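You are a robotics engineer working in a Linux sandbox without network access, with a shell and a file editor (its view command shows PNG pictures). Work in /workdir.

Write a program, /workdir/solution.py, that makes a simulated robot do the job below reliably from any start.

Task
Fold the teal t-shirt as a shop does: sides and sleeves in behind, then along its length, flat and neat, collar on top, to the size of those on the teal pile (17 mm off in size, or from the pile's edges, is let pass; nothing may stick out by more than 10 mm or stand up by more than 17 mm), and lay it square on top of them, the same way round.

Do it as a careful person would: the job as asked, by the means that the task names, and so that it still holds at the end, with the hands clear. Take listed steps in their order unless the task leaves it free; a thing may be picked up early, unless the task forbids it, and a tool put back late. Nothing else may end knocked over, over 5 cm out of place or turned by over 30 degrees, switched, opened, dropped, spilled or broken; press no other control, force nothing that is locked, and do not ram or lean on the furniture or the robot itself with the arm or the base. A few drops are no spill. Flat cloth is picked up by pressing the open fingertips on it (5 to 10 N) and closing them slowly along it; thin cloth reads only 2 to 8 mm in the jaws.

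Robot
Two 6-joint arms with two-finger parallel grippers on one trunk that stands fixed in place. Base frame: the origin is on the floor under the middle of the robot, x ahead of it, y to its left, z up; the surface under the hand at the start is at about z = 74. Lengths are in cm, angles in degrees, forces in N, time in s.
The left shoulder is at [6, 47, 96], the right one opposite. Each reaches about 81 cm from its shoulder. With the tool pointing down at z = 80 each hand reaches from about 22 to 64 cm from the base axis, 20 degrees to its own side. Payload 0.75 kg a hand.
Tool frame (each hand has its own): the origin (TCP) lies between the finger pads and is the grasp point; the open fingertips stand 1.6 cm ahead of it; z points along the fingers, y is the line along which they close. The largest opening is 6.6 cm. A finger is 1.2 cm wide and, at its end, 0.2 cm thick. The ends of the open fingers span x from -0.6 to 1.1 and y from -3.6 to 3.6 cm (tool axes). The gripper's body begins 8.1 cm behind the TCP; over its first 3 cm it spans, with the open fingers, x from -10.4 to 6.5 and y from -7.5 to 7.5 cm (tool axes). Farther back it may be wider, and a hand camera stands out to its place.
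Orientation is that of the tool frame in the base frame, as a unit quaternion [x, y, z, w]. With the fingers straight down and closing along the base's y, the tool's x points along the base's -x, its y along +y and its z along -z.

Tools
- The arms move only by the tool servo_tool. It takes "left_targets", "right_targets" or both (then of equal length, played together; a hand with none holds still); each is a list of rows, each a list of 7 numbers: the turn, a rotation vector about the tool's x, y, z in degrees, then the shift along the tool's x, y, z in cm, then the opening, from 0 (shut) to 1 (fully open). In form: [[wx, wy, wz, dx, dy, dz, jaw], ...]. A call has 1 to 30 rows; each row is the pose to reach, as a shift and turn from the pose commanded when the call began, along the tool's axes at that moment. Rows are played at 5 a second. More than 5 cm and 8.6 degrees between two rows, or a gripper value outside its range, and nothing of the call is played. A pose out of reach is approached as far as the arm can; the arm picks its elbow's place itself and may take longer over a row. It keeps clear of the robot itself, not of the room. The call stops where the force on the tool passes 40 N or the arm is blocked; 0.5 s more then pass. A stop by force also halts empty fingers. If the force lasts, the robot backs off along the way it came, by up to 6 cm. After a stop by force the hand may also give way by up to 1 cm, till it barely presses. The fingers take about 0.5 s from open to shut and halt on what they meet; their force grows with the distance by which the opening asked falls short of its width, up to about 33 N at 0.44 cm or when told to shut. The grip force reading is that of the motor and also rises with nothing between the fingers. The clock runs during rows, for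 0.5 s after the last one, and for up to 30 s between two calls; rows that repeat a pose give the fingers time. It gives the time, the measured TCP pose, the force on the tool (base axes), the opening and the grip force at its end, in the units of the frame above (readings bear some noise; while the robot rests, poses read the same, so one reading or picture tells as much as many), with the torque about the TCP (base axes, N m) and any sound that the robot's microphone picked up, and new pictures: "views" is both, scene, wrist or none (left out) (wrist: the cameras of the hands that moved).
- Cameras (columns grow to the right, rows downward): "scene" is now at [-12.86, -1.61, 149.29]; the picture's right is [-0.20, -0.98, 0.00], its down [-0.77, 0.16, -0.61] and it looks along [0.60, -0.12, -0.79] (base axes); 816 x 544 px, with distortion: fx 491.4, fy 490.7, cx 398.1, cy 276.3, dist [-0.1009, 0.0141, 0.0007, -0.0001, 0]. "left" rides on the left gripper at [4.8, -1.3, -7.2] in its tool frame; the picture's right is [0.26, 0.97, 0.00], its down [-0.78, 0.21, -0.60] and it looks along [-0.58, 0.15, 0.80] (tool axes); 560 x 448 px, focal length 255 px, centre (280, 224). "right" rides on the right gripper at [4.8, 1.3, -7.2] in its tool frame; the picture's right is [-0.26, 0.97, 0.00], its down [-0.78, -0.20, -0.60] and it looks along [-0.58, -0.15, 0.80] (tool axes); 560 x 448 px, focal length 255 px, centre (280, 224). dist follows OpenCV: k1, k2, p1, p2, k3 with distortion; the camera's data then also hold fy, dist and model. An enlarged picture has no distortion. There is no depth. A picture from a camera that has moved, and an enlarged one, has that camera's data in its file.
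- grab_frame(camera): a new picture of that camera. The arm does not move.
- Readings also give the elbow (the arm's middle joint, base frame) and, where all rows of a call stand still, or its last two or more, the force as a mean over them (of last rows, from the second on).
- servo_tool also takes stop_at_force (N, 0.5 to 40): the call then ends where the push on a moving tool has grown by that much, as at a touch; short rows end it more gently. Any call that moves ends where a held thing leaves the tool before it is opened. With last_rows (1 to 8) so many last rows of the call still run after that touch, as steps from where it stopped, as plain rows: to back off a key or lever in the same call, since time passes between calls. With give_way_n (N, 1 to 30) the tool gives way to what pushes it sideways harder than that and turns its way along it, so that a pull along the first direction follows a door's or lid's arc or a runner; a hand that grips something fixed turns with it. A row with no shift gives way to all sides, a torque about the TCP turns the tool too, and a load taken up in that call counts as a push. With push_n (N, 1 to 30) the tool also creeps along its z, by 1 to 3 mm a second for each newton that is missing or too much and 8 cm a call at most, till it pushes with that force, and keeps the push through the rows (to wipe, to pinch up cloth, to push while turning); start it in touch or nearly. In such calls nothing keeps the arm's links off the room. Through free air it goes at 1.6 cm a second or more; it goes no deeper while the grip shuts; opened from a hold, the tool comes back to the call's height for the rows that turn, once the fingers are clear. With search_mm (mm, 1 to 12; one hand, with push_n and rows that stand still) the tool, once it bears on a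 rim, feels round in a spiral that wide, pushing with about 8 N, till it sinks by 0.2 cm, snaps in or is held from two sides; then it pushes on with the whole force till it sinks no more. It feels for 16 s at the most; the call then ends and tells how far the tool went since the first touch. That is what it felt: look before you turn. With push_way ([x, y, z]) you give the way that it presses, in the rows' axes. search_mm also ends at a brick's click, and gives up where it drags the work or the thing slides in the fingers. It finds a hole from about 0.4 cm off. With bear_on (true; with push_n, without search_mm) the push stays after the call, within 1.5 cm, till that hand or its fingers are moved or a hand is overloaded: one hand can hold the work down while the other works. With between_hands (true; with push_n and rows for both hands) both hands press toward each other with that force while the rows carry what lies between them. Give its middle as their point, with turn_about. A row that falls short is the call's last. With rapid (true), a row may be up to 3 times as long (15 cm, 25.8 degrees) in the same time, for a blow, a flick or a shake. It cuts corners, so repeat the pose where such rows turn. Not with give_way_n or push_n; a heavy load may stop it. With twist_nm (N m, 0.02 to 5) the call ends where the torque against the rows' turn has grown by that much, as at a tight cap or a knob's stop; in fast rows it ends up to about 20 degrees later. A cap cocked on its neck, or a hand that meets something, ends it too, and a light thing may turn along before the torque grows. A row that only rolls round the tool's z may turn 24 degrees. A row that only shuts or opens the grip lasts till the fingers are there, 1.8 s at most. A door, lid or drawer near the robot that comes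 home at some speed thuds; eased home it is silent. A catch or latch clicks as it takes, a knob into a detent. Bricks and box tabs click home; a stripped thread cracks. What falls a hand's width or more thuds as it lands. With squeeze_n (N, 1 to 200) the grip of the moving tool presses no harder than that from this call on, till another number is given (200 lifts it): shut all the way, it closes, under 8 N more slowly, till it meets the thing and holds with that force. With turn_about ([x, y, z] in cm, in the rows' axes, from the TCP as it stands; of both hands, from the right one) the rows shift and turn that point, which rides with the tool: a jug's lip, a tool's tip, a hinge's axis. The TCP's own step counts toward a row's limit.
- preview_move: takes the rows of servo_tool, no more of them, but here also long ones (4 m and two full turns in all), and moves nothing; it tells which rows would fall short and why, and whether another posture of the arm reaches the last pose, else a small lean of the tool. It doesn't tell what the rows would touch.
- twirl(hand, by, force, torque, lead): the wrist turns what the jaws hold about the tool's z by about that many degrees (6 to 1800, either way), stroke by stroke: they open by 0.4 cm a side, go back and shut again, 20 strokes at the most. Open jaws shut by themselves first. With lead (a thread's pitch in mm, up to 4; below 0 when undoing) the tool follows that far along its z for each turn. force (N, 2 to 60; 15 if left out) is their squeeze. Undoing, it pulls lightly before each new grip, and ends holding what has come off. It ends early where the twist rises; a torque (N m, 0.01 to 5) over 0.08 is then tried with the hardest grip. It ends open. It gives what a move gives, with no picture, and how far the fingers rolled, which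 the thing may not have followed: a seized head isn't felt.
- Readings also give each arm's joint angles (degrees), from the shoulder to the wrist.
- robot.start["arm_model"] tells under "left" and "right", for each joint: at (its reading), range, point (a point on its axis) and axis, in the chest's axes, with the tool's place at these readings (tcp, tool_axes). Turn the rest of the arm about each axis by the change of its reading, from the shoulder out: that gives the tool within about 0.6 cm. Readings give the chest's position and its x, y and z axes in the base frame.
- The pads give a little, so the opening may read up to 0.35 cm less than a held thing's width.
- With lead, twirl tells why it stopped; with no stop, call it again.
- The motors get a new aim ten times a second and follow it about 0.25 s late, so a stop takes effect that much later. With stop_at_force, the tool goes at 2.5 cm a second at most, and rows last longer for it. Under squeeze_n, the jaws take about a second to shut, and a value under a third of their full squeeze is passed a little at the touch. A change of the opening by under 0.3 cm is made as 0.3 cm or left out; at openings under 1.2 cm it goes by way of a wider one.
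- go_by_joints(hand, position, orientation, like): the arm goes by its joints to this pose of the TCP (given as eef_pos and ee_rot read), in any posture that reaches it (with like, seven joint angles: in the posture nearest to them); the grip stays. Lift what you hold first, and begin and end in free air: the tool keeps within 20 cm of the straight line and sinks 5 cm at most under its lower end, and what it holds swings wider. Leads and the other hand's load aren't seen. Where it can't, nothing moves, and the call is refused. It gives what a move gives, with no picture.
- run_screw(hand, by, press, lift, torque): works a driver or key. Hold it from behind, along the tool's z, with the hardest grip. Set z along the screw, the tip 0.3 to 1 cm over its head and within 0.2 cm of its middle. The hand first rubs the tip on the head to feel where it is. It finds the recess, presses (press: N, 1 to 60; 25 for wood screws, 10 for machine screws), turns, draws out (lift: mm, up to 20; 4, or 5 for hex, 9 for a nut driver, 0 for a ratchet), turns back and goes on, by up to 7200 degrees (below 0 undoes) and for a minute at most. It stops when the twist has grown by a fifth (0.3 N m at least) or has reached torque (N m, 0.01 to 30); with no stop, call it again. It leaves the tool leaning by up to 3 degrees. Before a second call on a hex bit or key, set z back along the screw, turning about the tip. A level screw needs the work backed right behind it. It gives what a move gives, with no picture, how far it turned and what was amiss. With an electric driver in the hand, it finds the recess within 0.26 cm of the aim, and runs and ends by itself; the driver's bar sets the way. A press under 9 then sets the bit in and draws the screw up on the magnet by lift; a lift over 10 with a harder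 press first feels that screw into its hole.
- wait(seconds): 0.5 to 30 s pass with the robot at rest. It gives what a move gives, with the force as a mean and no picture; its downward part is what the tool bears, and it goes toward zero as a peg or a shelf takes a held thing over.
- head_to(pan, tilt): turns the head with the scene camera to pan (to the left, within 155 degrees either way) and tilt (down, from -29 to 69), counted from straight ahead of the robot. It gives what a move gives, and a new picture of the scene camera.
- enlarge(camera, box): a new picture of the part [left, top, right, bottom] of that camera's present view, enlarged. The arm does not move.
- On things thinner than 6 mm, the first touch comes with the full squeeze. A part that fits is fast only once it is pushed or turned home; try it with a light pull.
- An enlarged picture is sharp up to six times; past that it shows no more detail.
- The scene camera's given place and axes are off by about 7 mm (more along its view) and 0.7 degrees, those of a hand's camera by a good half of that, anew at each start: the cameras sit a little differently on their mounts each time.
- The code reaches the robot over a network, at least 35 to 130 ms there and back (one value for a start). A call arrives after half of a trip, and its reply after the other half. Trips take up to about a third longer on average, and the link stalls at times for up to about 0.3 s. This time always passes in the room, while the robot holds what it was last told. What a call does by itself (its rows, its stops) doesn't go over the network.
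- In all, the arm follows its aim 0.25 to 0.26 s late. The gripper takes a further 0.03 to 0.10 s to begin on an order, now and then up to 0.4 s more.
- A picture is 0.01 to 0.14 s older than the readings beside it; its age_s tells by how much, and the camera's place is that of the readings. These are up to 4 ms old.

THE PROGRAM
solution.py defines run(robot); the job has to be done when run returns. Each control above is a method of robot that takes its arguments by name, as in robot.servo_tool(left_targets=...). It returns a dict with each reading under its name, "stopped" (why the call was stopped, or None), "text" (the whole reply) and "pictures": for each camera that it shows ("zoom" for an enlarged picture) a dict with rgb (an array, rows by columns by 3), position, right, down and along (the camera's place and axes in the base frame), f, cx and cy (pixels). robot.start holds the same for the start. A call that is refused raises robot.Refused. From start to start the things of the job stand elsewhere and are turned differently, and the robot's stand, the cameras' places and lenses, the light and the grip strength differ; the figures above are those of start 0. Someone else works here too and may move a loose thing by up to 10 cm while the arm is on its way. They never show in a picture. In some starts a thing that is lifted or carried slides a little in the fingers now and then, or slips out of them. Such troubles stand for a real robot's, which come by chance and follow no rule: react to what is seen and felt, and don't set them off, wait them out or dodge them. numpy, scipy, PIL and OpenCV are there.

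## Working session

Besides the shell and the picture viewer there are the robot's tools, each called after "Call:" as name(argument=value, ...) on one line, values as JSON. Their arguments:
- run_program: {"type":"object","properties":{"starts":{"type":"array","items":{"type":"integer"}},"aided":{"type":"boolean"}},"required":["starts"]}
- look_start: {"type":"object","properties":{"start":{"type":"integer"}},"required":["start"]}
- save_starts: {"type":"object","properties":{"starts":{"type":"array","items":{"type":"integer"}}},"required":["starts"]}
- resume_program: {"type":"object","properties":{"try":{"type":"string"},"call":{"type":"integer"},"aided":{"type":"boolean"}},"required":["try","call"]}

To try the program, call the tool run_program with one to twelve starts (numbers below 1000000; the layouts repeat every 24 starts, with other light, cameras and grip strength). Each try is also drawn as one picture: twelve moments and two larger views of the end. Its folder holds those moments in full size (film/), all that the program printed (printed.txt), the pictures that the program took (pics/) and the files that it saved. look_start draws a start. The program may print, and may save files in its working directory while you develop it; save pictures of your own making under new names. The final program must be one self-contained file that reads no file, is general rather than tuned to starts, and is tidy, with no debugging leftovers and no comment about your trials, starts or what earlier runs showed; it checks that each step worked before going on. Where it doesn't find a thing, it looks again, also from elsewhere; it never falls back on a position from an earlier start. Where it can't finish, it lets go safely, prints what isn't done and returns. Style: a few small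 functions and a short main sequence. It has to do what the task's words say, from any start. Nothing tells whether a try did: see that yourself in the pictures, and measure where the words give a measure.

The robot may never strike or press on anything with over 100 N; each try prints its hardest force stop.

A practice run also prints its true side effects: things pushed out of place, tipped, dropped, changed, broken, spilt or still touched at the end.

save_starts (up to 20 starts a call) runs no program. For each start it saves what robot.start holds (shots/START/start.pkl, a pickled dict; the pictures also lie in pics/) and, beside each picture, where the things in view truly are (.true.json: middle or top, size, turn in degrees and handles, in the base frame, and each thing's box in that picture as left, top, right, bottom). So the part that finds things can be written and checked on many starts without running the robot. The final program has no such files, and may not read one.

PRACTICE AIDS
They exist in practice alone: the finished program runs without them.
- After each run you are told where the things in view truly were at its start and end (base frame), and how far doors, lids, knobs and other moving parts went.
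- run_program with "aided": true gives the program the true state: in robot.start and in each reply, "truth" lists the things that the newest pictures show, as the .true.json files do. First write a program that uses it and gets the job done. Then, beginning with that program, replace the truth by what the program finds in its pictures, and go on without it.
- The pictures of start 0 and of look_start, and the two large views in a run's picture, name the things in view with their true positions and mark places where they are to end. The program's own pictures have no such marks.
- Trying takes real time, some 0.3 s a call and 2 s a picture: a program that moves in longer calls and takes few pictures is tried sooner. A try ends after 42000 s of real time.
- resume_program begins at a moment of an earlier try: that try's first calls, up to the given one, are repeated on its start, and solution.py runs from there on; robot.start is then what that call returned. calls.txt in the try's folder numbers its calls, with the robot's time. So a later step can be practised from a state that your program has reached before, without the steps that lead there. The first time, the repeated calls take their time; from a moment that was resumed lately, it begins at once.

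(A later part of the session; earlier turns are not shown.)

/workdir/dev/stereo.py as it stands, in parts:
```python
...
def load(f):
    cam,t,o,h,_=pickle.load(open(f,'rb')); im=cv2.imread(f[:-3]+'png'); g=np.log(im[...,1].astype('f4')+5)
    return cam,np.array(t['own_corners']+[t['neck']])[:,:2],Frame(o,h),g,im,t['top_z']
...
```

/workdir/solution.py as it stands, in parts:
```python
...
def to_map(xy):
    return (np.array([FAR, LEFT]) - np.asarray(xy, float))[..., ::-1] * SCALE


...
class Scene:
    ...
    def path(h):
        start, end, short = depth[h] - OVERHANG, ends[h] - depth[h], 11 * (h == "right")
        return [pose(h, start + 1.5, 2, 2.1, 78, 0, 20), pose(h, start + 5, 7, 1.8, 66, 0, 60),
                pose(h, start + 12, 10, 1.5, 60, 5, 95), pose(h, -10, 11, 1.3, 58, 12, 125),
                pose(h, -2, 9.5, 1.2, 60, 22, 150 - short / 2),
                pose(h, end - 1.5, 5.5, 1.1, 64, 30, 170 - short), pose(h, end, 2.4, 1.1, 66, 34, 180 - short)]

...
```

```bash
cd /workdir; cat dev/aids.txt; cat dev/dry2.py; cat dev/dry.py; diff dev/main_035.py dev/main.py
```

```text
import os, pickle, time, inspect
START = int(os.getcwd().split('start')[-1].split('_')[0]) if 'start' in os.getcwd() else -1
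T0 = time.time(); LOG = open('log.txt', 'w'); N = [0]; NOW = [0]
np.set_printoptions(suppress=True, linewidth=200, precision=2)
def log(*a):
    if a and isinstance(a[0], str) and a[0] == 'move':
        arms = a[1]; r = arms.reply; s = f"  t={r['time']:.1f}"; NOW[0] = r['time']
        for h in a[2]:
            p, R = arms.pose(h); q, Q, j = arms.aim[h]
            s += f" | {h[0]} {np.round(q-[0,0,74],1)} e{np.round(p-q,1)} lean{np.degrees(np.arccos(np.clip(-Q[2,2],-1,1))):.0f} F{np.round(r[h+'_ft_force']).astype(int)} T{np.round(r[h+'_ft_torque'],2)} o{r[h+'_opening']:.2f} g{r[h+'_gripper_force']:.0f}"
        extra = [l for l in r['text'].split('\n') if not l.startswith(('time', 'left_', 'right_', 'chest', 'head', 'left joints', 'right joints'))]
        print(s, *extra, file=LOG, flush=True)
    else: print(f'[{time.time()-T0:.0f}|{NOW[0]:.0f}]', *a, file=LOG, flush=True)
def dump(tag, *a):
    N[0] += 1; name = f'{N[0]:02d}_{tag}'
    if isinstance(a[0], np.ndarray) and a[0].ndim == 3:
        cv2.imwrite(name + '.png', a[0][..., ::-1]); a = a[1:]
    pickle.dump(a, open(name + '.pkl', 'wb')); return name
def truth(rep, name='teal t-shirt'):
    ts = [t for t in rep.get('truth', []) if (t['name'] == name if name != 'folded' else name in t['name'])]
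    return max(ts, key=lambda t: t.get('centre', [0, 0, 0])[2]) if ts else None
def note(scene):
    tag = inspect.stack()[2].function; t = truth(scene.eye.reply)
    log('look', dump(tag, scene.view, scene.shirt, t, scene.pile.origin, scene.pile.heading, truth(scene.eye.reply, 'folded')), 'area', round(area(scene.shirt)), 'top_z', t and t['top_z'])
def close_up(scene, c, tag, r=1):
    p = scene.eye.picture([at(c + [a * r, b * r], z) for a in (-16, 16) for b in (-18, 18) for z in (0, 6)]); t = truth(scene.eye.reply); P = scene.pile; f = truth(scene.eye.reply, 'folded')
    name = dump('z_' + tag, p['rgb'], {k: v for k, v in p.items() if k != 'rgb'}, t, P.origin, P.heading, f)
    if f: log(name, 'true pile', f['centre'], f['yaw'] + 90, 'seen', P.origin, P.heading)
    if t and tag in ('strip', 'one'): log(name, 'top_z', t['top_z'])
    elif t and tag != 'held': log(name, 'TRUE', t['top_z'], P.local(np.array(t['corners'])[:, :2]).round(1).tolist(), P.local(np.array(t['neck'][:2])), P.local(np.array(t['own_corners'])[:, :2]).round(1).tolist())
def verdict(scene, outline): close_up(scene, scene.pile.origin, 'laid', .9)
def height_now(scene, tag):
    scene.eye.picture([at(scene.pile.origin + [a, b], z) for a in (-16, 16) for b in (-18, 18) for z in (0, 6)]); t = truth(scene.eye.reply); log('PAT', tag, t and t['top_z'])
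def wrist_picture(scene, tag):
    p = scene.arms.robot.grab_frame(camera='right')['pictures']['right']; P = scene.pile
    dump('w_' + tag, p['rgb'], {k: v for k, v in p.items() if k != 'rgb'}, P.origin, P.heading); scene.arms.park('right')
def wrist_left(scene):
    dump('w_left', scene.arms.robot.grab_frame(camera='left')['pictures']['left']['rgb'])
def side_view(scene):
    xy = scene.pile.origin + [0, -25]; R = tool(88, 42)
    scene.arms.move({'right': [(at(xy, 18), R, 1)]}, step=FAST); scene.arms.move({'right': [(at(xy, 10), R, 1)] * 2}); wrist_picture(scene, 'side')
def top_view(scene):
    c = scene.pile.origin; b = bearing('right', c); R = tool(b, -8); xy = c - 3 * way(b)
    scene.arms.move({'right': [(at(xy, 32), R, 1)] * 2}, step=FAST); wrist_picture(scene, 'top')
def overdue(scene): return time.time() - T0 > V['real']
exec(VARIANTS)
# dry2.py START view1 view2 ... : plays spread() on recorded views (e.g. 035s119:07), pile already aside
import sys,os,numpy as np,pickle,re,cv2,glob
n=int(sys.argv[1]); os.makedirs(f'/workdir/tmp/dry_start{n}',exist_ok=True); os.chdir(f'/workdir/tmp/dry_start{n}'); sys.path[:0]=['/workdir','/workdir/dev']
import solution as S,fake
from solution import *
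S.dump=lambda t,*a:t; r=fake.Fake(n%24); Q=sys.argv[2:]
for h in SHOULDER: r.r[h+'_ft_force']=[0,0,9]
def look(self,height=.3):
    if not Q: raise KeyboardInterrupt
    d,k=Q.pop(0).split(':'); f=glob.glob(f"/workdir/runs/{d.replace('s','_start')}/{k}_*.pkl")[0]
    self.view=cv2.imread(f[:-3]+'png')[...,::-1]; self.shirt=pickle.load(open(f,'rb'))[0]; S.log('LOOK',d,k); return self.shirt
Scene.look=look; arms=Arms(r); arms.reply=r.r; arms.park(*SIDE); sc=Scene.__new__(Scene); sc.arms=arms; sc.height=PILE; sc.pile=ASIDE; sc.home=Frame((0,0),0)
try: fold_shirt(sc)
except KeyboardInterrupt: pass
print('\n'.join(re.sub(r' e\[.*?\]| [FT]\[.*?\]| g\d+','',l)[:170] for l in open('log.txt').read().split('\n') if 'stretch' not in l and (os.environ.get('ALL') or '!!' in l or l.startswith('[') or 'MISS' in l)))
import sys,os,numpy as np,pickle,re,inspect,cv2,glob
n=int(sys.argv[1]); os.makedirs(f'/workdir/tmp/dry_start{n}',exist_ok=True); os.chdir(f'/workdir/tmp/dry_start{n}'); sys.path[:0]=['/workdir','/workdir/dev']
import solution as S,fake
from solution import *
S.find_fingers=lambda p,t,R: (1,*project(p,t)); S.close_up=lambda *a:0; S.dump=lambda t,*a:t
SRC=sys.argv[3] if len(sys.argv)>3 else '015_start50'
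def ld(k): f=glob.glob(f'/workdir/runs/{SRC}/??_{k}.pkl')[0]; return cv2.imread(f[:-3]+'png')[...,::-1],pickle.load(open(f,'rb'))[0]
FOLDED=np.array([(0,-1.15),(2.8,-.75),(4.95,0),(5.8,-.9),(8.85,-1.9),(9,-21.8),(0,-21.8)]); CAM=np.array([-12.,0,149])
r=fake.Fake(n%24); W={'pile':Frame((54.7,-14.6),-28) if n%2 else Frame((41.6,-35),20),'flat':0,'spread':0,'top':4.2}
rng=np.random.default_rng(n); push=S.slide
def slide(a,s,e):
    F=push(a,s,e); W['pile']=Frame(F.origin+rng.normal(0,.4,2),s.heading+(F.heading-s.heading)*.87+rng.normal(0,1)); return F
S.slide=slide; pp=S.push_pile
def push2(a,p,q):
    F=pp(a,p,q); W['pile']=Frame(F.origin+rng.normal(0,.6,2),F.heading+rng.normal(0,2)); return F
S.push_pile=push2
def views(eye):
    st=[f.function for f in inspect.stack()]; im=np.full((740,1360,3),180,'u1'); src=None; F=None
    if '__init__' in st: k='start'
    elif 'make_room' in st: k='cigar' if W.get('cig') else 'start'; W['cig']=1
    elif 'take_by_tails' in st: k='held' if W.get('tail') else 'cigar'; W['tail']=1
    elif 'take_by_hem' in st: k='cigar' if 'draw_out' in st else 'flip'
    elif 'spread' in st: k='diag' if W['spread'] or n%2 else 'cigar'; W['spread']+=1
    elif 'fold_sides' in st: k=['flip','oneside','strip'][min(W['flat'],2)]; W['flat']+=1
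    else: k='strip'
    v,o=ld(k)
    if k=='strip' and 'fold_sides' not in st:
        s=Strip(o,85); P=W['pile']; F=Frame(STATION(.3,-17-s.length),90)
        if 'draw_hem_onto_pile' in st: F=Frame(P(0,-45),P.heading+180)
        if 'fold_collar_over' in st: F=Frame(P(0,-S.OVERHANG),P.heading+180)
        o=F(s.local)
        if 'line_up' in st or 'draw_hem_onto_pile' in st or 'fold_collar_over' in st: im[filled(o)]=(40,130,125)
        else: W['top']=7.5
    else: m=filled(o,.5); im[m]=v[m]
    for z in np.linspace(0,W['top'],8):
        p=W['pile'](.94*(along(FOLDED,.2)[0]+[0,10.9])); im[filled(CAM[:2]+(p-CAM[:2])*74.7/(75-z))]=(40,130,125)
    eye.reply={}; yield im
S.Eye.views=views
def hook(name,top):
    f=getattr(S,name)
    def g(*a): r.box=W['pile']; r.top=top; f(*a); r.box=None
    setattr(S,name,g)
hook('draw_hem_onto_pile',4.5); hook('fold_collar_over',6.3); hook('pat_flat',6.3); S.height_now=lambda *a:0; S.check_result=lambda *a:0
for h in SHOULDER: r.r[h+'_ft_force']=[0,0,9]
S.ATTEMPTS=1; S.run(r); L=open('log.txt').read().split('\n'); k=[i for i,l in enumerate(L) if sys.argv[2] in l][0]
print('\n'.join(re.sub(r' e\[.*?\]| [FT]\[.*?\]| g\d+','',l)[:170] for l in L[k:] if 'pile?' not in l))
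4c4
< from scipy.ndimage import map_coordinates, maximum_filter1d
---
> from scipy.ndimage import map_coordinates, maximum_filter1d, uniform_filter1d
100a101,107
> def upright(hand, xy, yaw, toward, lean):
>     """A hand's orientation at xy, turned to the yaw and leaning toward a direction as far as it may."""
>     ahead = bearing(hand, xy)
>     lean = np.clip(min(norm(xy - SHOULDER[hand][:2]) / 2.2, 2.8 * (xy[0] - 25)), 0, lean)
>     return tilted(tool(ahead + np.clip(yaw - ahead, -145, 145)), toward, lean)
> 
> 
135a143,149
>     def yaw(self, hand):
>         ahead = bearing(hand, self.place(hand))
>         return ahead + wrap(angle(self.aim[hand][1][:2, 1]) - 90 - ahead)
> 
>     def apart(self):
>         return norm(self.pose("left")[0] - self.pose("right")[0])
> 
253,258d266
<     def upright(self, hand, xy, spin=0.0, toward=0.0, lean=0.0):
<         """The hand's orientation at xy, turned by spin, and leaning toward a direction as far as it may."""
<         yaw, ahead = angle(self.aim[hand][1][:2, 1]) - 90 + spin, bearing(hand, xy)
<         lean = np.clip(min(norm(xy - SHOULDER[hand][:2]) / 2.2, 2.8 * (xy[0] - 25)), 0, lean)
<         return tilted(tool(ahead + np.clip(wrap(yaw - ahead), -145, 145)), toward, lean)
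< 
438c446
< CORNER = norm(EDGE - HALF[-2]) < 10
---
> CORNER, HEM = norm(EDGE - HALF[-2]) < 10, EDGE[:, 1] < -29
803a812
>     if V["shake"]: shake(arms, "left")  # dev
807,808c816,817
< def lay(arms, top, end, height, span, drop):
<     """Lets the shirt hang between both hands and lays it down toward the robot, its other face up.
---
> def lay(arms, top, end, span, widest, low, high):
>     """Lets the shirt hang taut between both hands and lays it down toward the robot, its other face up.
810,811c819,822
<     Top and end are the right hand's x and y, and the direction to the left hand."""
<     top, end, was = np.array(top, float), np.array(end, float), angle(arms.place("left") - arms.place("right"))
---
>     Top and end are the right hand's x and y, and the direction to the left hand.
>     The closer the hands, the farther the shirt hangs down, and the higher the laying begins."""
>     top, end = np.array(top, float), np.array(end, float)
>     yaw = {h: arms.yaw(h) - angle(arms.place("left") - arms.place("right")) for h in SIDE}
817c828
<         return at(xy, z), arms.upright(hand, xy, wrap(line - was), line + 90, 18), 0
---
>         return at(xy, z), upright(hand, xy, yaw[hand] + line, line + 90, 18), 0
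819,822c830,839
<     up = {h: [arms.shifted(h, 10 * UP)] + 2 * [pose(h, 0, height)] for h in SIDE}
<     down = {h: [pose(h, 0.04, height - drop), pose(h, 0.86, 4.5), pose(h, 1, 1.5)] for h in SIDE}
<     arms.carry(up)
<     arms.carry(down, 3.6)
---
>     arms.carry({h: [arms.shifted(h, 10 * UP)] + 2 * [pose(h, 0, high)] for h in SIDE})
>     while span < widest and span - arms.apart() < 1.4:
>         span = min(span + 1.7, widest)
>         arms.carry({"left": [pose("left", 0, high)]})
>         log("  stretch", round(span, 1), round(span - arms.apart(), 2))
>     span = min(span, arms.apart() + 1.2)
>     log("taut", round(span, 1))
>     if V["shake"] and widest != 39.3: shake(arms, *SIDE)  # dev
>     stages = (0.04, np.clip(low + 0.6 * (widest - 4 - span), low, high)), (0.86, 4.5), (1, 1.5)
>     arms.carry({h: [pose(h, t, z) for t, z in stages] for h in SIDE}, 3.6)
844,850c861,864
< def take_by_tails(scene):
<     """Takes what trails of the shirt, and what trails behind that: mostly a sleeve and the opposite hem corner."""
<     arms, outline = scene.arms, scene.look()
<     scene.take(arms.pinch, {"left": end_of(outline, "left", norm(outline - [31, 10]))})
<     drag(arms, (33, -3), (52, 50))
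<     outline = scene.look()
<     scene.take(arms.pinch, {"right": end_of(outline, "right", norm(outline - [52, 50]))})
---
> def far_corner(outline, toward=25):
>     """A spot for the left hand at the corner that stands out farthest in a direction."""
>     sharp = norm(outline - uniform_filter1d(outline, 8 * SCALE, axis=0, mode="wrap"))
>     return end_of(outline, "left", outline @ way(toward) + 7 * sharp - 30 * (outline[:, 0] < outline[:, 0].mean() + 3))
853,854c867,870
< def take_by_hem(scene, toward):
<     """Draws the shirt out by the hem corner that lies in a direction; takes that corner and the sleeve that trails."""
---
> def take_by_tails(scene, outline):
>     """Takes what trails of the shirt, and what trails behind that: mostly a sleeve and the opposite hem corner."""
>     scene.take(scene.arms.pinch, {"left": end_of(outline, "left", norm(outline - [31, 10]))})
>     drag(scene.arms, (33, -3), (52, 50))
856,858c872
<     outline = draw_out(scene, end_of(outline, "left", outline @ way(toward)))
<     scene.take(scene.arms.pinch, {"left": end_of(outline, "left", norm(outline - [31, 10])),
<                                   "right": end_of(outline, "right", outline @ way(-128))})
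---
>     scene.take(scene.arms.pinch, {"right": end_of(outline, "right", norm(outline - [52, 50]))})
861,866c875,877
< def hem_direction(outline, tried):
<     """Toward a hem corner of a shirt that did not open: on the far side if it was held by both sleeves, else an end."""
<     far = outline[outline[:, 0] > outline[:, 0].max() - 3.5, 1]
<     if np.ptp(far) > 27 and outline[:, 0].max() > 52:
<         return 35
<     return 130 if far.mean() > 26 or tried == -125 else -125
---
> def take_across(scene, outline):
>     """Takes a shirt that lies fairly open by its far sleeve and its near hem corner."""
>     scene.take(scene.arms.pinch, {"left": far_corner(outline), "right": end_of(outline, "right", outline @ way(-128))})
869,878c880,884
< def spread(scene):
<     """Stretches the shirt from a sleeve to the opposite hem corner, then lays it flat by its far side."""
<     arms, toward = scene.arms, -70
<     if scene.height > PILE or scene.pile is scene.home or norm(scene.pile.origin - ASIDE.origin) > 6:
<         make_room(scene)
<         take_by_tails(scene)
<     else:
<         take_by_hem(scene, toward)
<     for left in range(3, -1, -1):
<         lay(arms, (62, -1, 90), (29, 0, 86), 36, norm(arms.place("left") - arms.place("right")) + 2, 0)
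---
> def open_up(scene):
>     """Lays the held shirt down, and again by its far corner, till it lies folded from a sleeve to a hem corner."""
>     arms = scene.arms
>     for left in range(4, -1, -1):
>         lay(arms, (62, -1, 90), (29, 0, 86), arms.apart() + 2, 51.5, 36, 44)
882,889c888,897
<         log("diag", yoke.origin, yoke.heading, share, area(outline), hem_direction(outline, toward))
<         if share > 0.8 and yoke.heading > 31 and area(outline) > 715:
<             scene.take(arms.pinch, {"left": (yoke(12, -4.8), yoke.heading - 90)})
<             return turn_over(arms)
<         need(left, "the shirt does not open")
<         arms.release("right")
<         toward = hem_direction(outline, toward)
<         take_by_hem(scene, toward)
---
>         _, hem_shows = match(outline, HEM, Frame((15.5, 23), 180), 10, 12)
>         log("diag", yoke.origin, np.array([yoke.heading, share, area(outline), hem_shows]))
>         if share > 0.86 and yoke.heading > 30:
>             return yoke
>         need(left and not overdue(scene), "the shirt does not open")
>         if hem_shows > 0.78 and area(outline) > 880:
>             arms.release("right")
>             take_across(scene, draw_out(scene, far_corner(outline, 35)))
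>         else:
>             scene.take(arms.pinch, {"left": far_corner(outline)})
894,895c902
<     gap = norm(arms.place("left") - arms.place("right"))
<     lay(arms, (65, -3, 73), (27.5, 2, 81), 42, min(max(gap + 1, 35), gap + 5), 3)
---
>     lay(arms, (65, -3, 73), (27.5, 2, 81), min(arms.apart() + 2, 39), 39, 39, 42)
898a906,917
> def spread(scene):
>     """Stretches the shirt from a sleeve to the opposite hem corner, then lays it flat by its far side."""
>     crowded = scene.height > PILE or scene.pile is scene.home or norm(scene.pile.origin - ASIDE.origin) > 6
>     if crowded:
>         make_room(scene)
>     outline = scene.look()
>     (take_across if area(outline) > 930 and not crowded else take_by_tails)(scene, outline)
>     yoke = open_up(scene)
>     scene.take(scene.arms.pinch, {"left": (yoke(12, -4.8), yoke.heading - 90)})
>     turn_over(scene.arms)
> 
> 
909c928
<             paths[h].append((at(xy, height), arms.upright(h, xy, spin * t, toward, lean * t), 0))
---
>             paths[h].append((at(xy, height), upright(h, xy, arms.yaw(h) + spin * t, toward, lean * t), 0))
919c938
<     lay(arms, (64.5, 0, 74), (26, -2, 78.5), 41, span, 5)
---
>     lay(arms, (64.5, 0, 74), (26, -2, 78.5), span, span, 36, 41)
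957,962c976,980
<     for _ in range(2):
<         if not shirt.face_up:
<             scene.take(scene.arms.pinch, {"right": (shirt.low(14.3, -41.5), shirt.low.heading - 90),
<                                           "left": (shirt.top(12, -4.8), shirt.top.heading - 90)})
<             turn_over(scene.arms)
<             shirt = flat_shirt(scene)
---
>     if not shirt.face_up:
>         scene.take(scene.arms.pinch, {"right": (shirt.low(14.3, -41.5), shirt.low.heading - 90),
>                                       "left": (shirt.top(12, -4.8), shirt.top.heading - 90)})
>         turn_over(scene.arms)
>         shirt = flat_shirt(scene)
1075c1093
<     for spot in V["pats"]:
---
>     for spot in ((7, -9.3), (-7, -9.3), (-5.5, -3.5), (6, -3.5), (-6, 2)):
1087c1105,1106
<     collar = neckline(scene.view, lambda p: eye.raised(pile(p * [-1, 1] + [0, high[:, 1].max() - 0.3]), -6.2))
---
>     collar = max(neckline(scene.view, lambda p: eye.raised(pile(p * [side, 1] + [u, high[:, 1].max() - 0.3]), -6.2))
>                  for side in (-1, 1) for u in np.arange(-1.5, 1.6, 0.5))
1092d1110
<     need(not V.pop("redo", 0), "FORCED redo")  # dev
1112a1131
>             experiment(scene)  # dev
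1135a1155
>         if V.get("half"): return  # dev
```

```bash
cd /workdir; cat dev/seq.py; cat dev/first.py; cat dev/apex.py; ls runs | tail -30
```

```text
import sys,glob,pickle,cv2,numpy as np,os,re
os.chdir('/workdir/tmp'); sys.path.insert(0,'/workdir')
from solution import to_map
cols,W=int(sys.argv[1]),int(sys.argv[2]); ims=[]
for spec in sys.argv[3:]:
    d,rng=spec.split(':'); a,b=map(int,rng.split('-')); d='/workdir/runs/'+d.replace('s','_start')
    for k in range(a,b+1):
        f=glob.glob(f'{d}/{k:02d}_*.png')
        if not f or '_z_' in f[0] or '_w_' in f[0]: continue
        o,t,*_=pickle.load(open(f[0][:-3]+'pkl','rb')); im=cv2.imread(f[0]); im=np.clip(im*(150/np.percentile(im[220:700,90:790,1],30)).clip(1,2),0,255).astype('u1')
        if isinstance(t,dict):
            for q,c in zip(np.array(t['own_corners']+[t['neck']])[:,:2],[(0,255,255),(0,140,255),(255,0,255),(255,0,0),(255,255,255)]): cv2.circle(im,np.int32(to_map(q)),8,c,-1)
        im=cv2.resize(im[200:720,80:800],(W,W*52//72),interpolation=cv2.INTER_AREA); cv2.putText(im,d[-3:]+' '+os.path.basename(f[0])[:11],(3,14),0,.45,(0,0,255),1); ims.append(im)
    ims+=[ims[0]*0]*(-len(ims)%cols)
cv2.imwrite('a.jpg',np.vstack([np.hstack(ims[i:i+cols]) for i in range(0,len(ims),cols)]))
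import sys,glob,pickle,cv2,numpy as np,os,re
os.chdir('/workdir/tmp'); sys.path.insert(0,'/workdir')
from solution import *
fl=lambda s:np.array(re.findall(r'-?\d+\.?\d*',s),float)
base=None; rows=[]
for d in sorted(sum((glob.glob(f'/workdir/runs/{r}_*') for r in sys.argv[1:]),[])):
    L=open(d+'/log.txt').read().split('\n'); i=[k for k,l in enumerate(L) if 'look 03_' in l]
    if not i: continue
    f=glob.glob(d+'/03_*.pkl')[0]; o,t,*_=pickle.load(open(f,'rb')); C=np.array(t['own_corners'])[:,:2]; F=Frame(C[1],angle(C[3]-C[2]))
    l=[l for l in L[i[0]:] if '| l [' in l]; p=fl(l[0].split('| l')[1])[:2]; held=[fl(k.split(' o')[-1])[0] for k in l[:8]]; op=min(held[3:6])
    dg=[k for k in L if '] diag' in k or 'TROUBLE' in k][0]; v=fl(dg.split(']',1)[1]); share=v[3] if 'diag' in dg else 0
    o4,t4,*_=pickle.load(open(glob.glob(d+'/04_*.pkl')[0],'rb')); ln=norm(o4-[31,10]).max(); tail=o4[norm(o4-[31,10]).argmax()]; dist=norm(np.array(t4['own_corners'])[:,:2]-tail)
    ok=share>.86 and v[2]>30
    rows.append((F.local(p),d[-3:],ok,op,ln,dist,F.heading))
    if base is None: base=cv2.imread(f[:-3]+'png'),F,o
im,F,o=base; c=np.int32(to_map(F.origin)); im=cv2.resize(im[c[1]-170:c[1]+170,c[0]-170:c[0]+170],None,fx=3,fy=3)
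for p,n,ok,op,ln,dist,h in sorted(rows,key=lambda r:r[6]):
    q=np.int32((to_map(F(p))-c+170)*3); cv2.circle(im,q,5,(0,255,0) if ok else (0,0,255),-1)
    print(n,'head %.0f'%h,p.round(1),'OK ' if ok else 'bad','grip %.2f len %.0f'%(op,ln),'tail:','YOMB'[dist.argmin()],round(dist.min()))
cv2.imwrite('a.jpg',im)
import sys,glob,pickle,cv2,numpy as np,os,re
os.chdir('/workdir/tmp'); sys.path.insert(0,'/workdir')
from solution import *
ims=[]; W=240; lo,hi=int(sys.argv[1]),int(sys.argv[2])
for f in sorted(sum((glob.glob(f'/workdir/runs/{r}_*/??_spread.png')+glob.glob(f'/workdir/runs/{r}_*/??_open_up.png') for r in sys.argv[3:]),[])):
    o,t,*_=pickle.load(open(f[:-3]+'pkl','rb')); im=cv2.imread(f)
    if im[500:700,600:760].max(2).mean()>135 or np.mean(im[500:700,600:760].max(2)<60)<.05: continue
    yoke,share=match(o,YOKE|SLEEVE,Frame((50,37),41),11,12)
    if share>.86 and yoke.heading>30: continue
    ims.append((f,o,t,im,share))
out=[]
for f,o,t,im,share in ims[lo:hi]:
    im=np.clip(im*(150/np.percentile(im[220:700,90:790,1],30)).clip(1,2),0,255).astype('u1')
    _,a=match(o,HEM,Frame((15.5,23),180),10,12)
    if isinstance(t,dict):
        for q,c in zip(np.array(t['own_corners']+[t['neck']])[:,:2],[(0,255,255),(0,140,255),(255,0,255),(255,0,0),(255,255,255)]): cv2.circle(im,np.int32(to_map(q)),9,c,-1)
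    xy,_=far_corner(o,35 if a>.78 else 25)
    cv2.circle(im,np.int32(to_map(xy)),16,(0,0,255),4)
    im=cv2.resize(im[200:720,80:800],(W,W*52//72),interpolation=cv2.INTER_AREA); cv2.putText(im,f.split('start')[1][:6]+' %.2f A%.2f'%(share,a),(3,14),0,.45,(0,0,255),1); out.append(im)
print(len(ims)); out+=[out[0]*0]*(-len(out)%8)
cv2.imwrite('a.jpg',np.vstack([np.hstack(out[i:i+8]) for i in range(0,len(out),8)]))
034_start106
034_start107
034_start96
034_start97
034_start98
034_start99
035_start108
035_start109
035_start110
035_start111
035_start112
035_start113
035_start114
035_start115
035_start116
035_start117
035_start118
035_start119
036_start120
036_start121
036_start122
036_start123
036_start124
036_start125
036_start126
036_start127
036_start128
036_start129
036_start130
036_start131
```

```bash
cd /workdir; for d in runs/034_* runs/035_* runs/036_*; do echo "== $d: $(grep -a "TROUBLE\|\] diag\|\] flat\|\] strip\|CYCLE\|\] look" $d/log.txt | python3 -c "
import sys,re
out=[];n='?'
for l in sys.stdin:
    t=l.split(']',1)[1].strip()
    if t.startswith('look'): n=t.split()[1][:2]
    elif t.startswith('diag'):
        v=re.findall(r'-?\d+\.?\d*',t); out.append(n+('D' if float(v[3])>.86 and float(v[2])>30 else 'x'))
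    elif t.startswith('flat'):
        f=float(re.search(r'face (-?[\d.]+)',t).group(1)); a,b=t.split()[-2:]; out.append(n+('N' if b=='True' else ('U' if f>.031 else 'd') if a=='True' else '~'))
    elif t.startswith('strip'): out.append(n+('S' if 'True' in t else 's'))
    elif t.startswith('CYCLE'): out.append('|'+t.split()[-1][:1])
    elif t.startswith('TROUBLE') and 'FORCED' not in t: out.append('!'+t.split()[2][:4]+t.split()[-1][:4])
print(' '.join(out))")"; done
```

```text
== runs/034_start100: 07D 08U 09N 12S 14S
== runs/034_start101: 07x !shiropen 10x !shiropen 13x !shiropen 16x !shiropen 19x !shiropen !clotreac 24x !shiropen
== runs/034_start102: 07D 08U 09N 12S 14S
== runs/034_start103: 07D 08U 09N 12S 14S
== runs/034_start104: 07D 08U 09N 12S 14S
== runs/034_start105: 07D 08U 09N 12S 14S
== runs/034_start106: 07D 08d 09d !fronshow 12x 13~ !shirflat 16D 17d 18U 19d !firsneat
== runs/034_start107: 07D 08U 09N 12S 14S
== runs/034_start96: 07x 08~ !shirflat 11x !shiropen !clotreac 16x !shiropen 19x !shiropen 22x !shiropen
== runs/034_start97: 07D 08U 09d !firsneat 12D 13d 14d !fronshow 17D 18U 19N 22S 24S
== runs/034_start98: 07x 08~ !shirflat 11D 12U 13N 16S 18S
== runs/034_start99: 07x !shiropen 10x !shiropen 13x !shiropen 16D 17U 18d !firsneat 21x !shiropen
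== runs/035_start108: 07x 10x 13x 16x !shiropen 19x 22x 25D 26U 27N 30S 32S !collpile
== runs/035_start109: 07D 08U 09N 12S 14S !collpile 25x 28x 31D 32d 33d 34~ !shirflat
== runs/035_start110: 07D 08U 09N 12S 14S
== runs/035_start111: 07D 08U 09N 12S 14S
== runs/035_start112: 07D 08U 09N 12S 14S !collpile 25x 28x 31x 34D !shiropen
== runs/035_start113: 07x 10D 11d 12U 13N 16S 18S !collpile 29x 32x 35x 38x !shiropen
== runs/035_start114: 07D 08U 09d !firsneat 12x 15x 18x 21x !shiropen
== runs/035_start115: 07D 08U 09N 12S 14S
== runs/035_start116: 07D 08~ !shirflat 11x 14x 17x 20x !shiropen 23D 24~ !shirflat
== runs/035_start117: 07D 08~ !shirflat 11x 14x 17x 20x !shiropen
== runs/035_start118: 07x 10x 13x 16D !shiropen 19D 20~ !shirflat 23D 26x 29x 32D !shiropen
== runs/035_start119: 07x 10x 13x 16x !shiropen 19D 20~ !shirflat 23x 26x 29x 32x !shiropen
== runs/036_start120: |f 07x 08x 09x 10D 11~ !shirflat |a 14D 15~ !shirflat |a 18D 19U
== runs/036_start121: |f !clotreac |a !clotstop |a !clotstop |a !clotreac |a !clotreac |a !clotstop |a 16x 17x 18D 19U |h !clotstop
== runs/036_start122: |f 07x 08x 09x 10x 11x !shiropen |a 14D 15U |a 17D 18U
== runs/036_start123: |f 07D 08U 09N |a 11D 12d |a 14x 15x 16x !shiropen
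== runs/036_start124: |f 07D 08U 09N |a 11D 12d |h !fingclot |a !fingclot |f !fingclot |a !fingclot |a !fingclot |a !fingclot |a !fingclot |a !fingclot |a !fingclot |a !fingclot |a !fingclot |a !fingclot |a !fingclot |a !fingclot
== runs/036_start125: |f 07D 08U 09N |a 11D 12~ !shirflat |a 15x 16x 17x !shiropen
== runs/036_start126: |f 07D 08U 09N |a 11D 12~ !shirflat |a 15D 16~ !shirflat |a 18x !clotstop
== runs/036_start127: |f 07D 08U 09d !firsneat |a 11x 12x 13x 14x 15x !shiropen
== runs/036_start128: |f 07D 08U 09N |a 11D 12~ !shirflat |a 15x 16D 17~ !shirflat |a 20x !shiropen
== runs/036_start129: |f 07D 08U 09N |a 11D 12d |h !fingclot |a !fingclot |f !fingclot
== runs/036_start130: |f 07D 08~ !shirflat |a 11D 12U |a 14D 15~ !shirflat |a 18x 20x !shiropen
== runs/036_start131: |f 07D 08U 09N |a 11x 12x 13x 14x 15x !shiropen
```

```bash
cd /workdir; which gcc g++ cc clang rustc tcc as ld; python3 -c "import numba" ; python3 dev/seq.py 9 215 034s101:4-24 034s96:4-22 034s99:4-21
```

```text
which: no gcc in (/usr/local/sbin:/usr/local/bin:/usr/sbin:/usr/bin:/sbin:/bin)
which: no g++ in (/usr/local/sbin:/usr/local/bin:/usr/sbin:/usr/bin:/sbin:/bin)
which: no cc in (/usr/local/sbin:/usr/local/bin:/usr/sbin:/usr/bin:/sbin:/bin)
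which: no clang in (/usr/local/sbin:/usr/local/bin:/usr/sbin:/usr/bin:/sbin:/bin)
which: no rustc in (/usr/local/sbin:/usr/local/bin:/usr/sbin:/usr/bin:/sbin:/bin)
which: no tcc in (/usr/local/sbin:/usr/local/bin:/usr/sbin:/usr/bin:/sbin:/bin)
which: no as in (/usr/local/sbin:/usr/local/bin:/usr/sbin:/usr/bin:/sbin:/bin)
which: no ld in (/usr/local/sbin:/usr/local/bin:/usr/sbin:/usr/bin:/sbin:/bin)
Traceback (most recent call last):
  File "<string>", line 1, in <module>
    import numba
ModuleNotFoundError: No module named 'numba'
```

View /workdir/tmp/a.jpg

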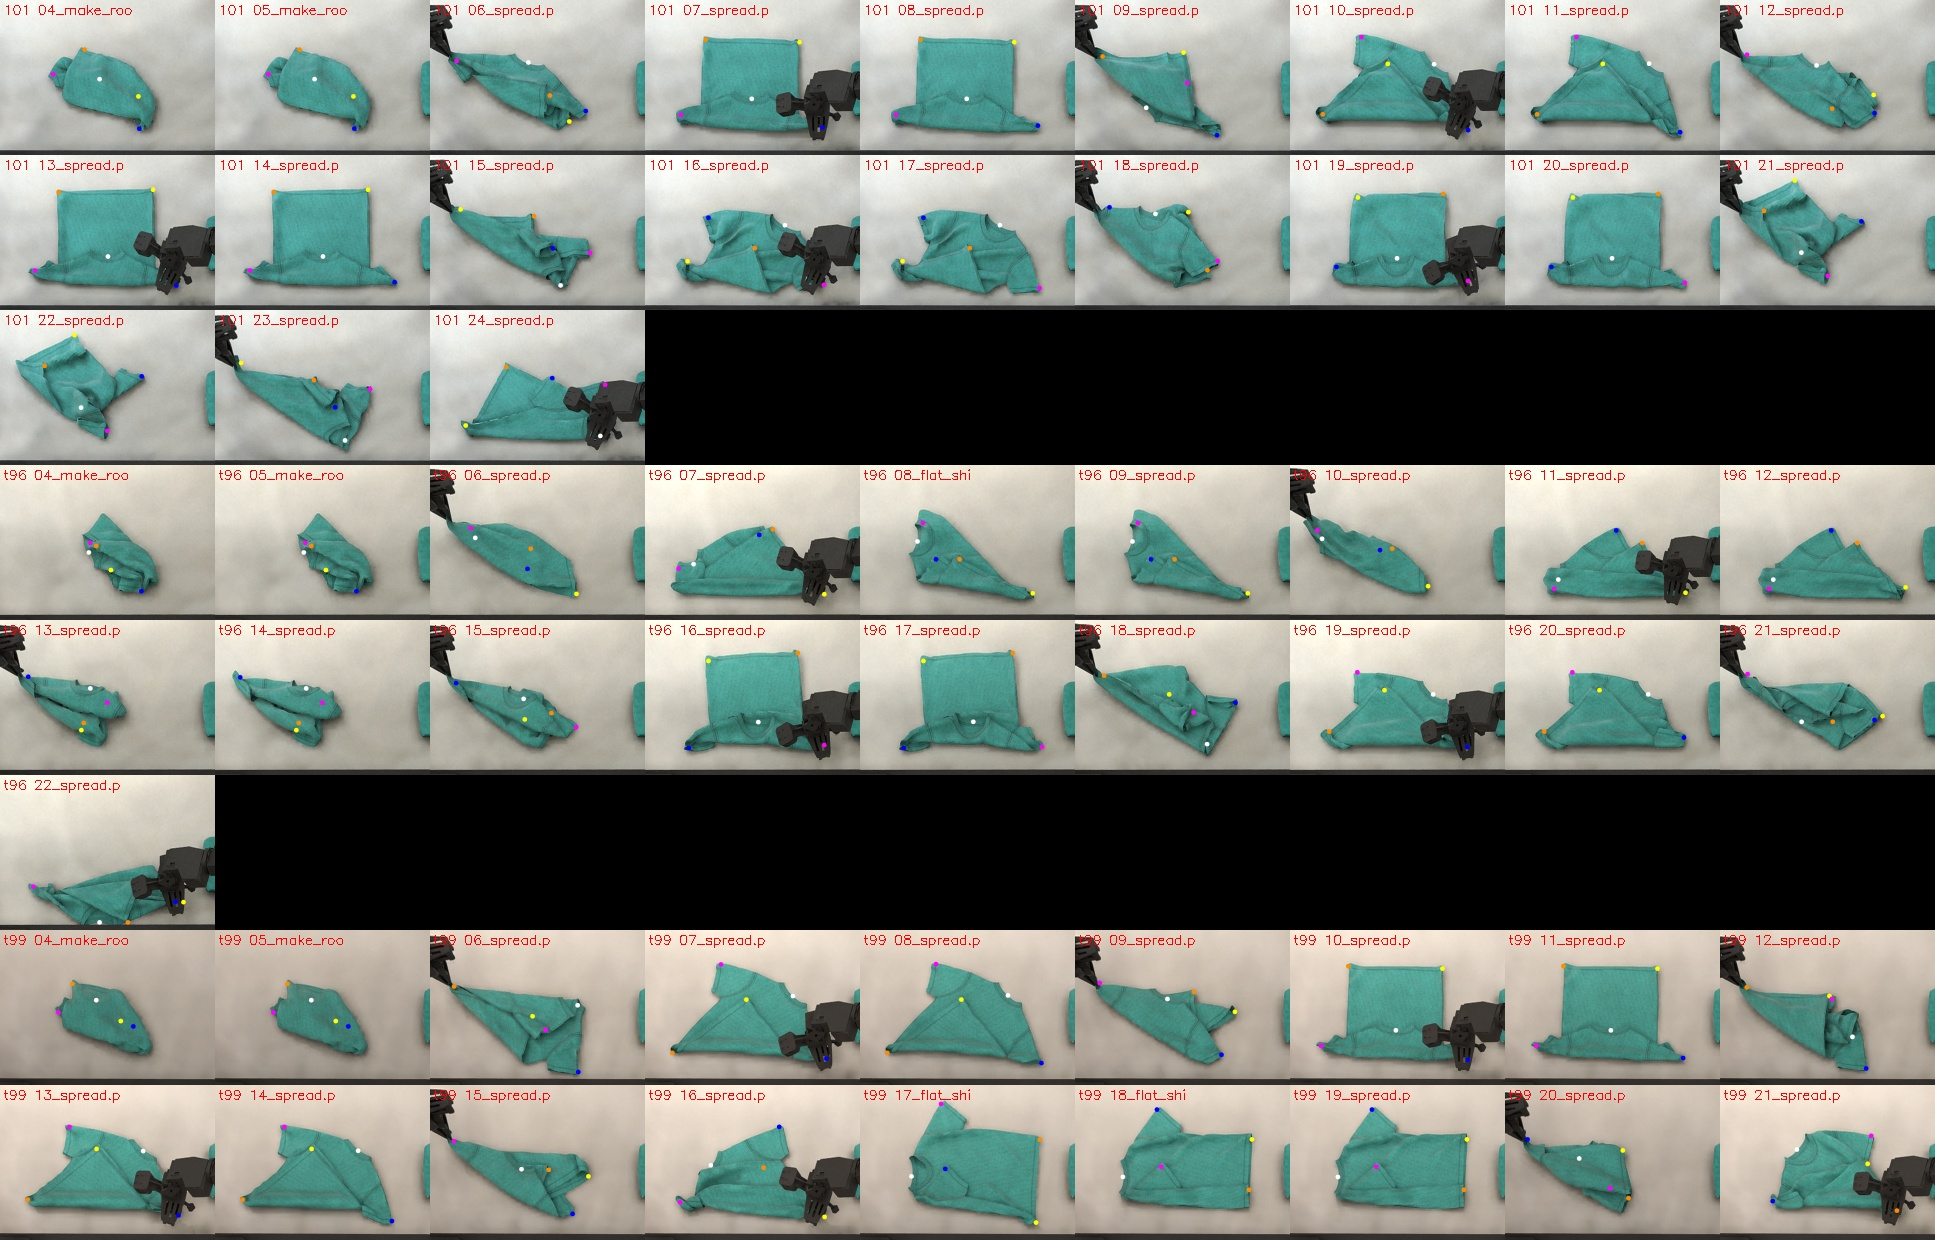

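```bash
cd /workdir; cat > dev/pairs.py <<'E'
# pairs.py COLS W spec... : spec = 035s116:07,08 (any list of dump numbers), packed without row breaks
import sys,glob,pickle,cv2,numpy as np,os,re
os.chdir('/workdir/tmp'); sys.path.insert(0,'/workdir')
from solution import to_map
cols,W=int(sys.argv[1]),int(sys.argv[2]); ims=[]
for spec in sys.argv[3:]:
    d,ks=spec.split(':'); d='/workdir/runs/'+d.replace('s','_start')
    for k in map(int,ks.split(',')):
        f=glob.glob(f'{d}/{k:02d}_*.png')[0]
        o,t,*_=pickle.load(open(f[:-3]+'pkl','rb')); im=cv2.imread(f); im=np.clip(im*(170/np.percentile(im[220:700,90:790,1],30)).clip(1,2),0,255).astype('u1')
        if isinstance(t,dict):
            for q,c in zip(np.array(t['own_corners']+[t['neck']])[:,:2],[(0,255,255),(0,140,255),(255,0,255),(255,0,0),(255,255,255)]): cv2.circle(im,np.int32(to_map(q)),6,c,-1)
        im=cv2.resize(im[210:700,100:760],(W,W*49//66),interpolation=cv2.INTER_AREA); cv2.putText(im,d[-3:]+' '+os.path.basename(f)[:7],(3,14),0,.45,(0,0,255),1); ims.append(im)
ims+=[ims[0]*0]*(-len(ims)%cols)
cv2.imwrite('a.jpg',np.vstack([np.hstack(ims[i:i+cols]) for i in range(0,len(ims),cols)]))
E
python3 dev/pairs.py 6 320 035s116:7,8,23,24 035s117:7,8 035s118:19,20 035s119:19,20 036s120:10,11,14,15 036s125:11,12 036s126:11,12,15,16 036s128:11,12,16,17 036s130:7,8,14,15
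```

```text
(no output)
```

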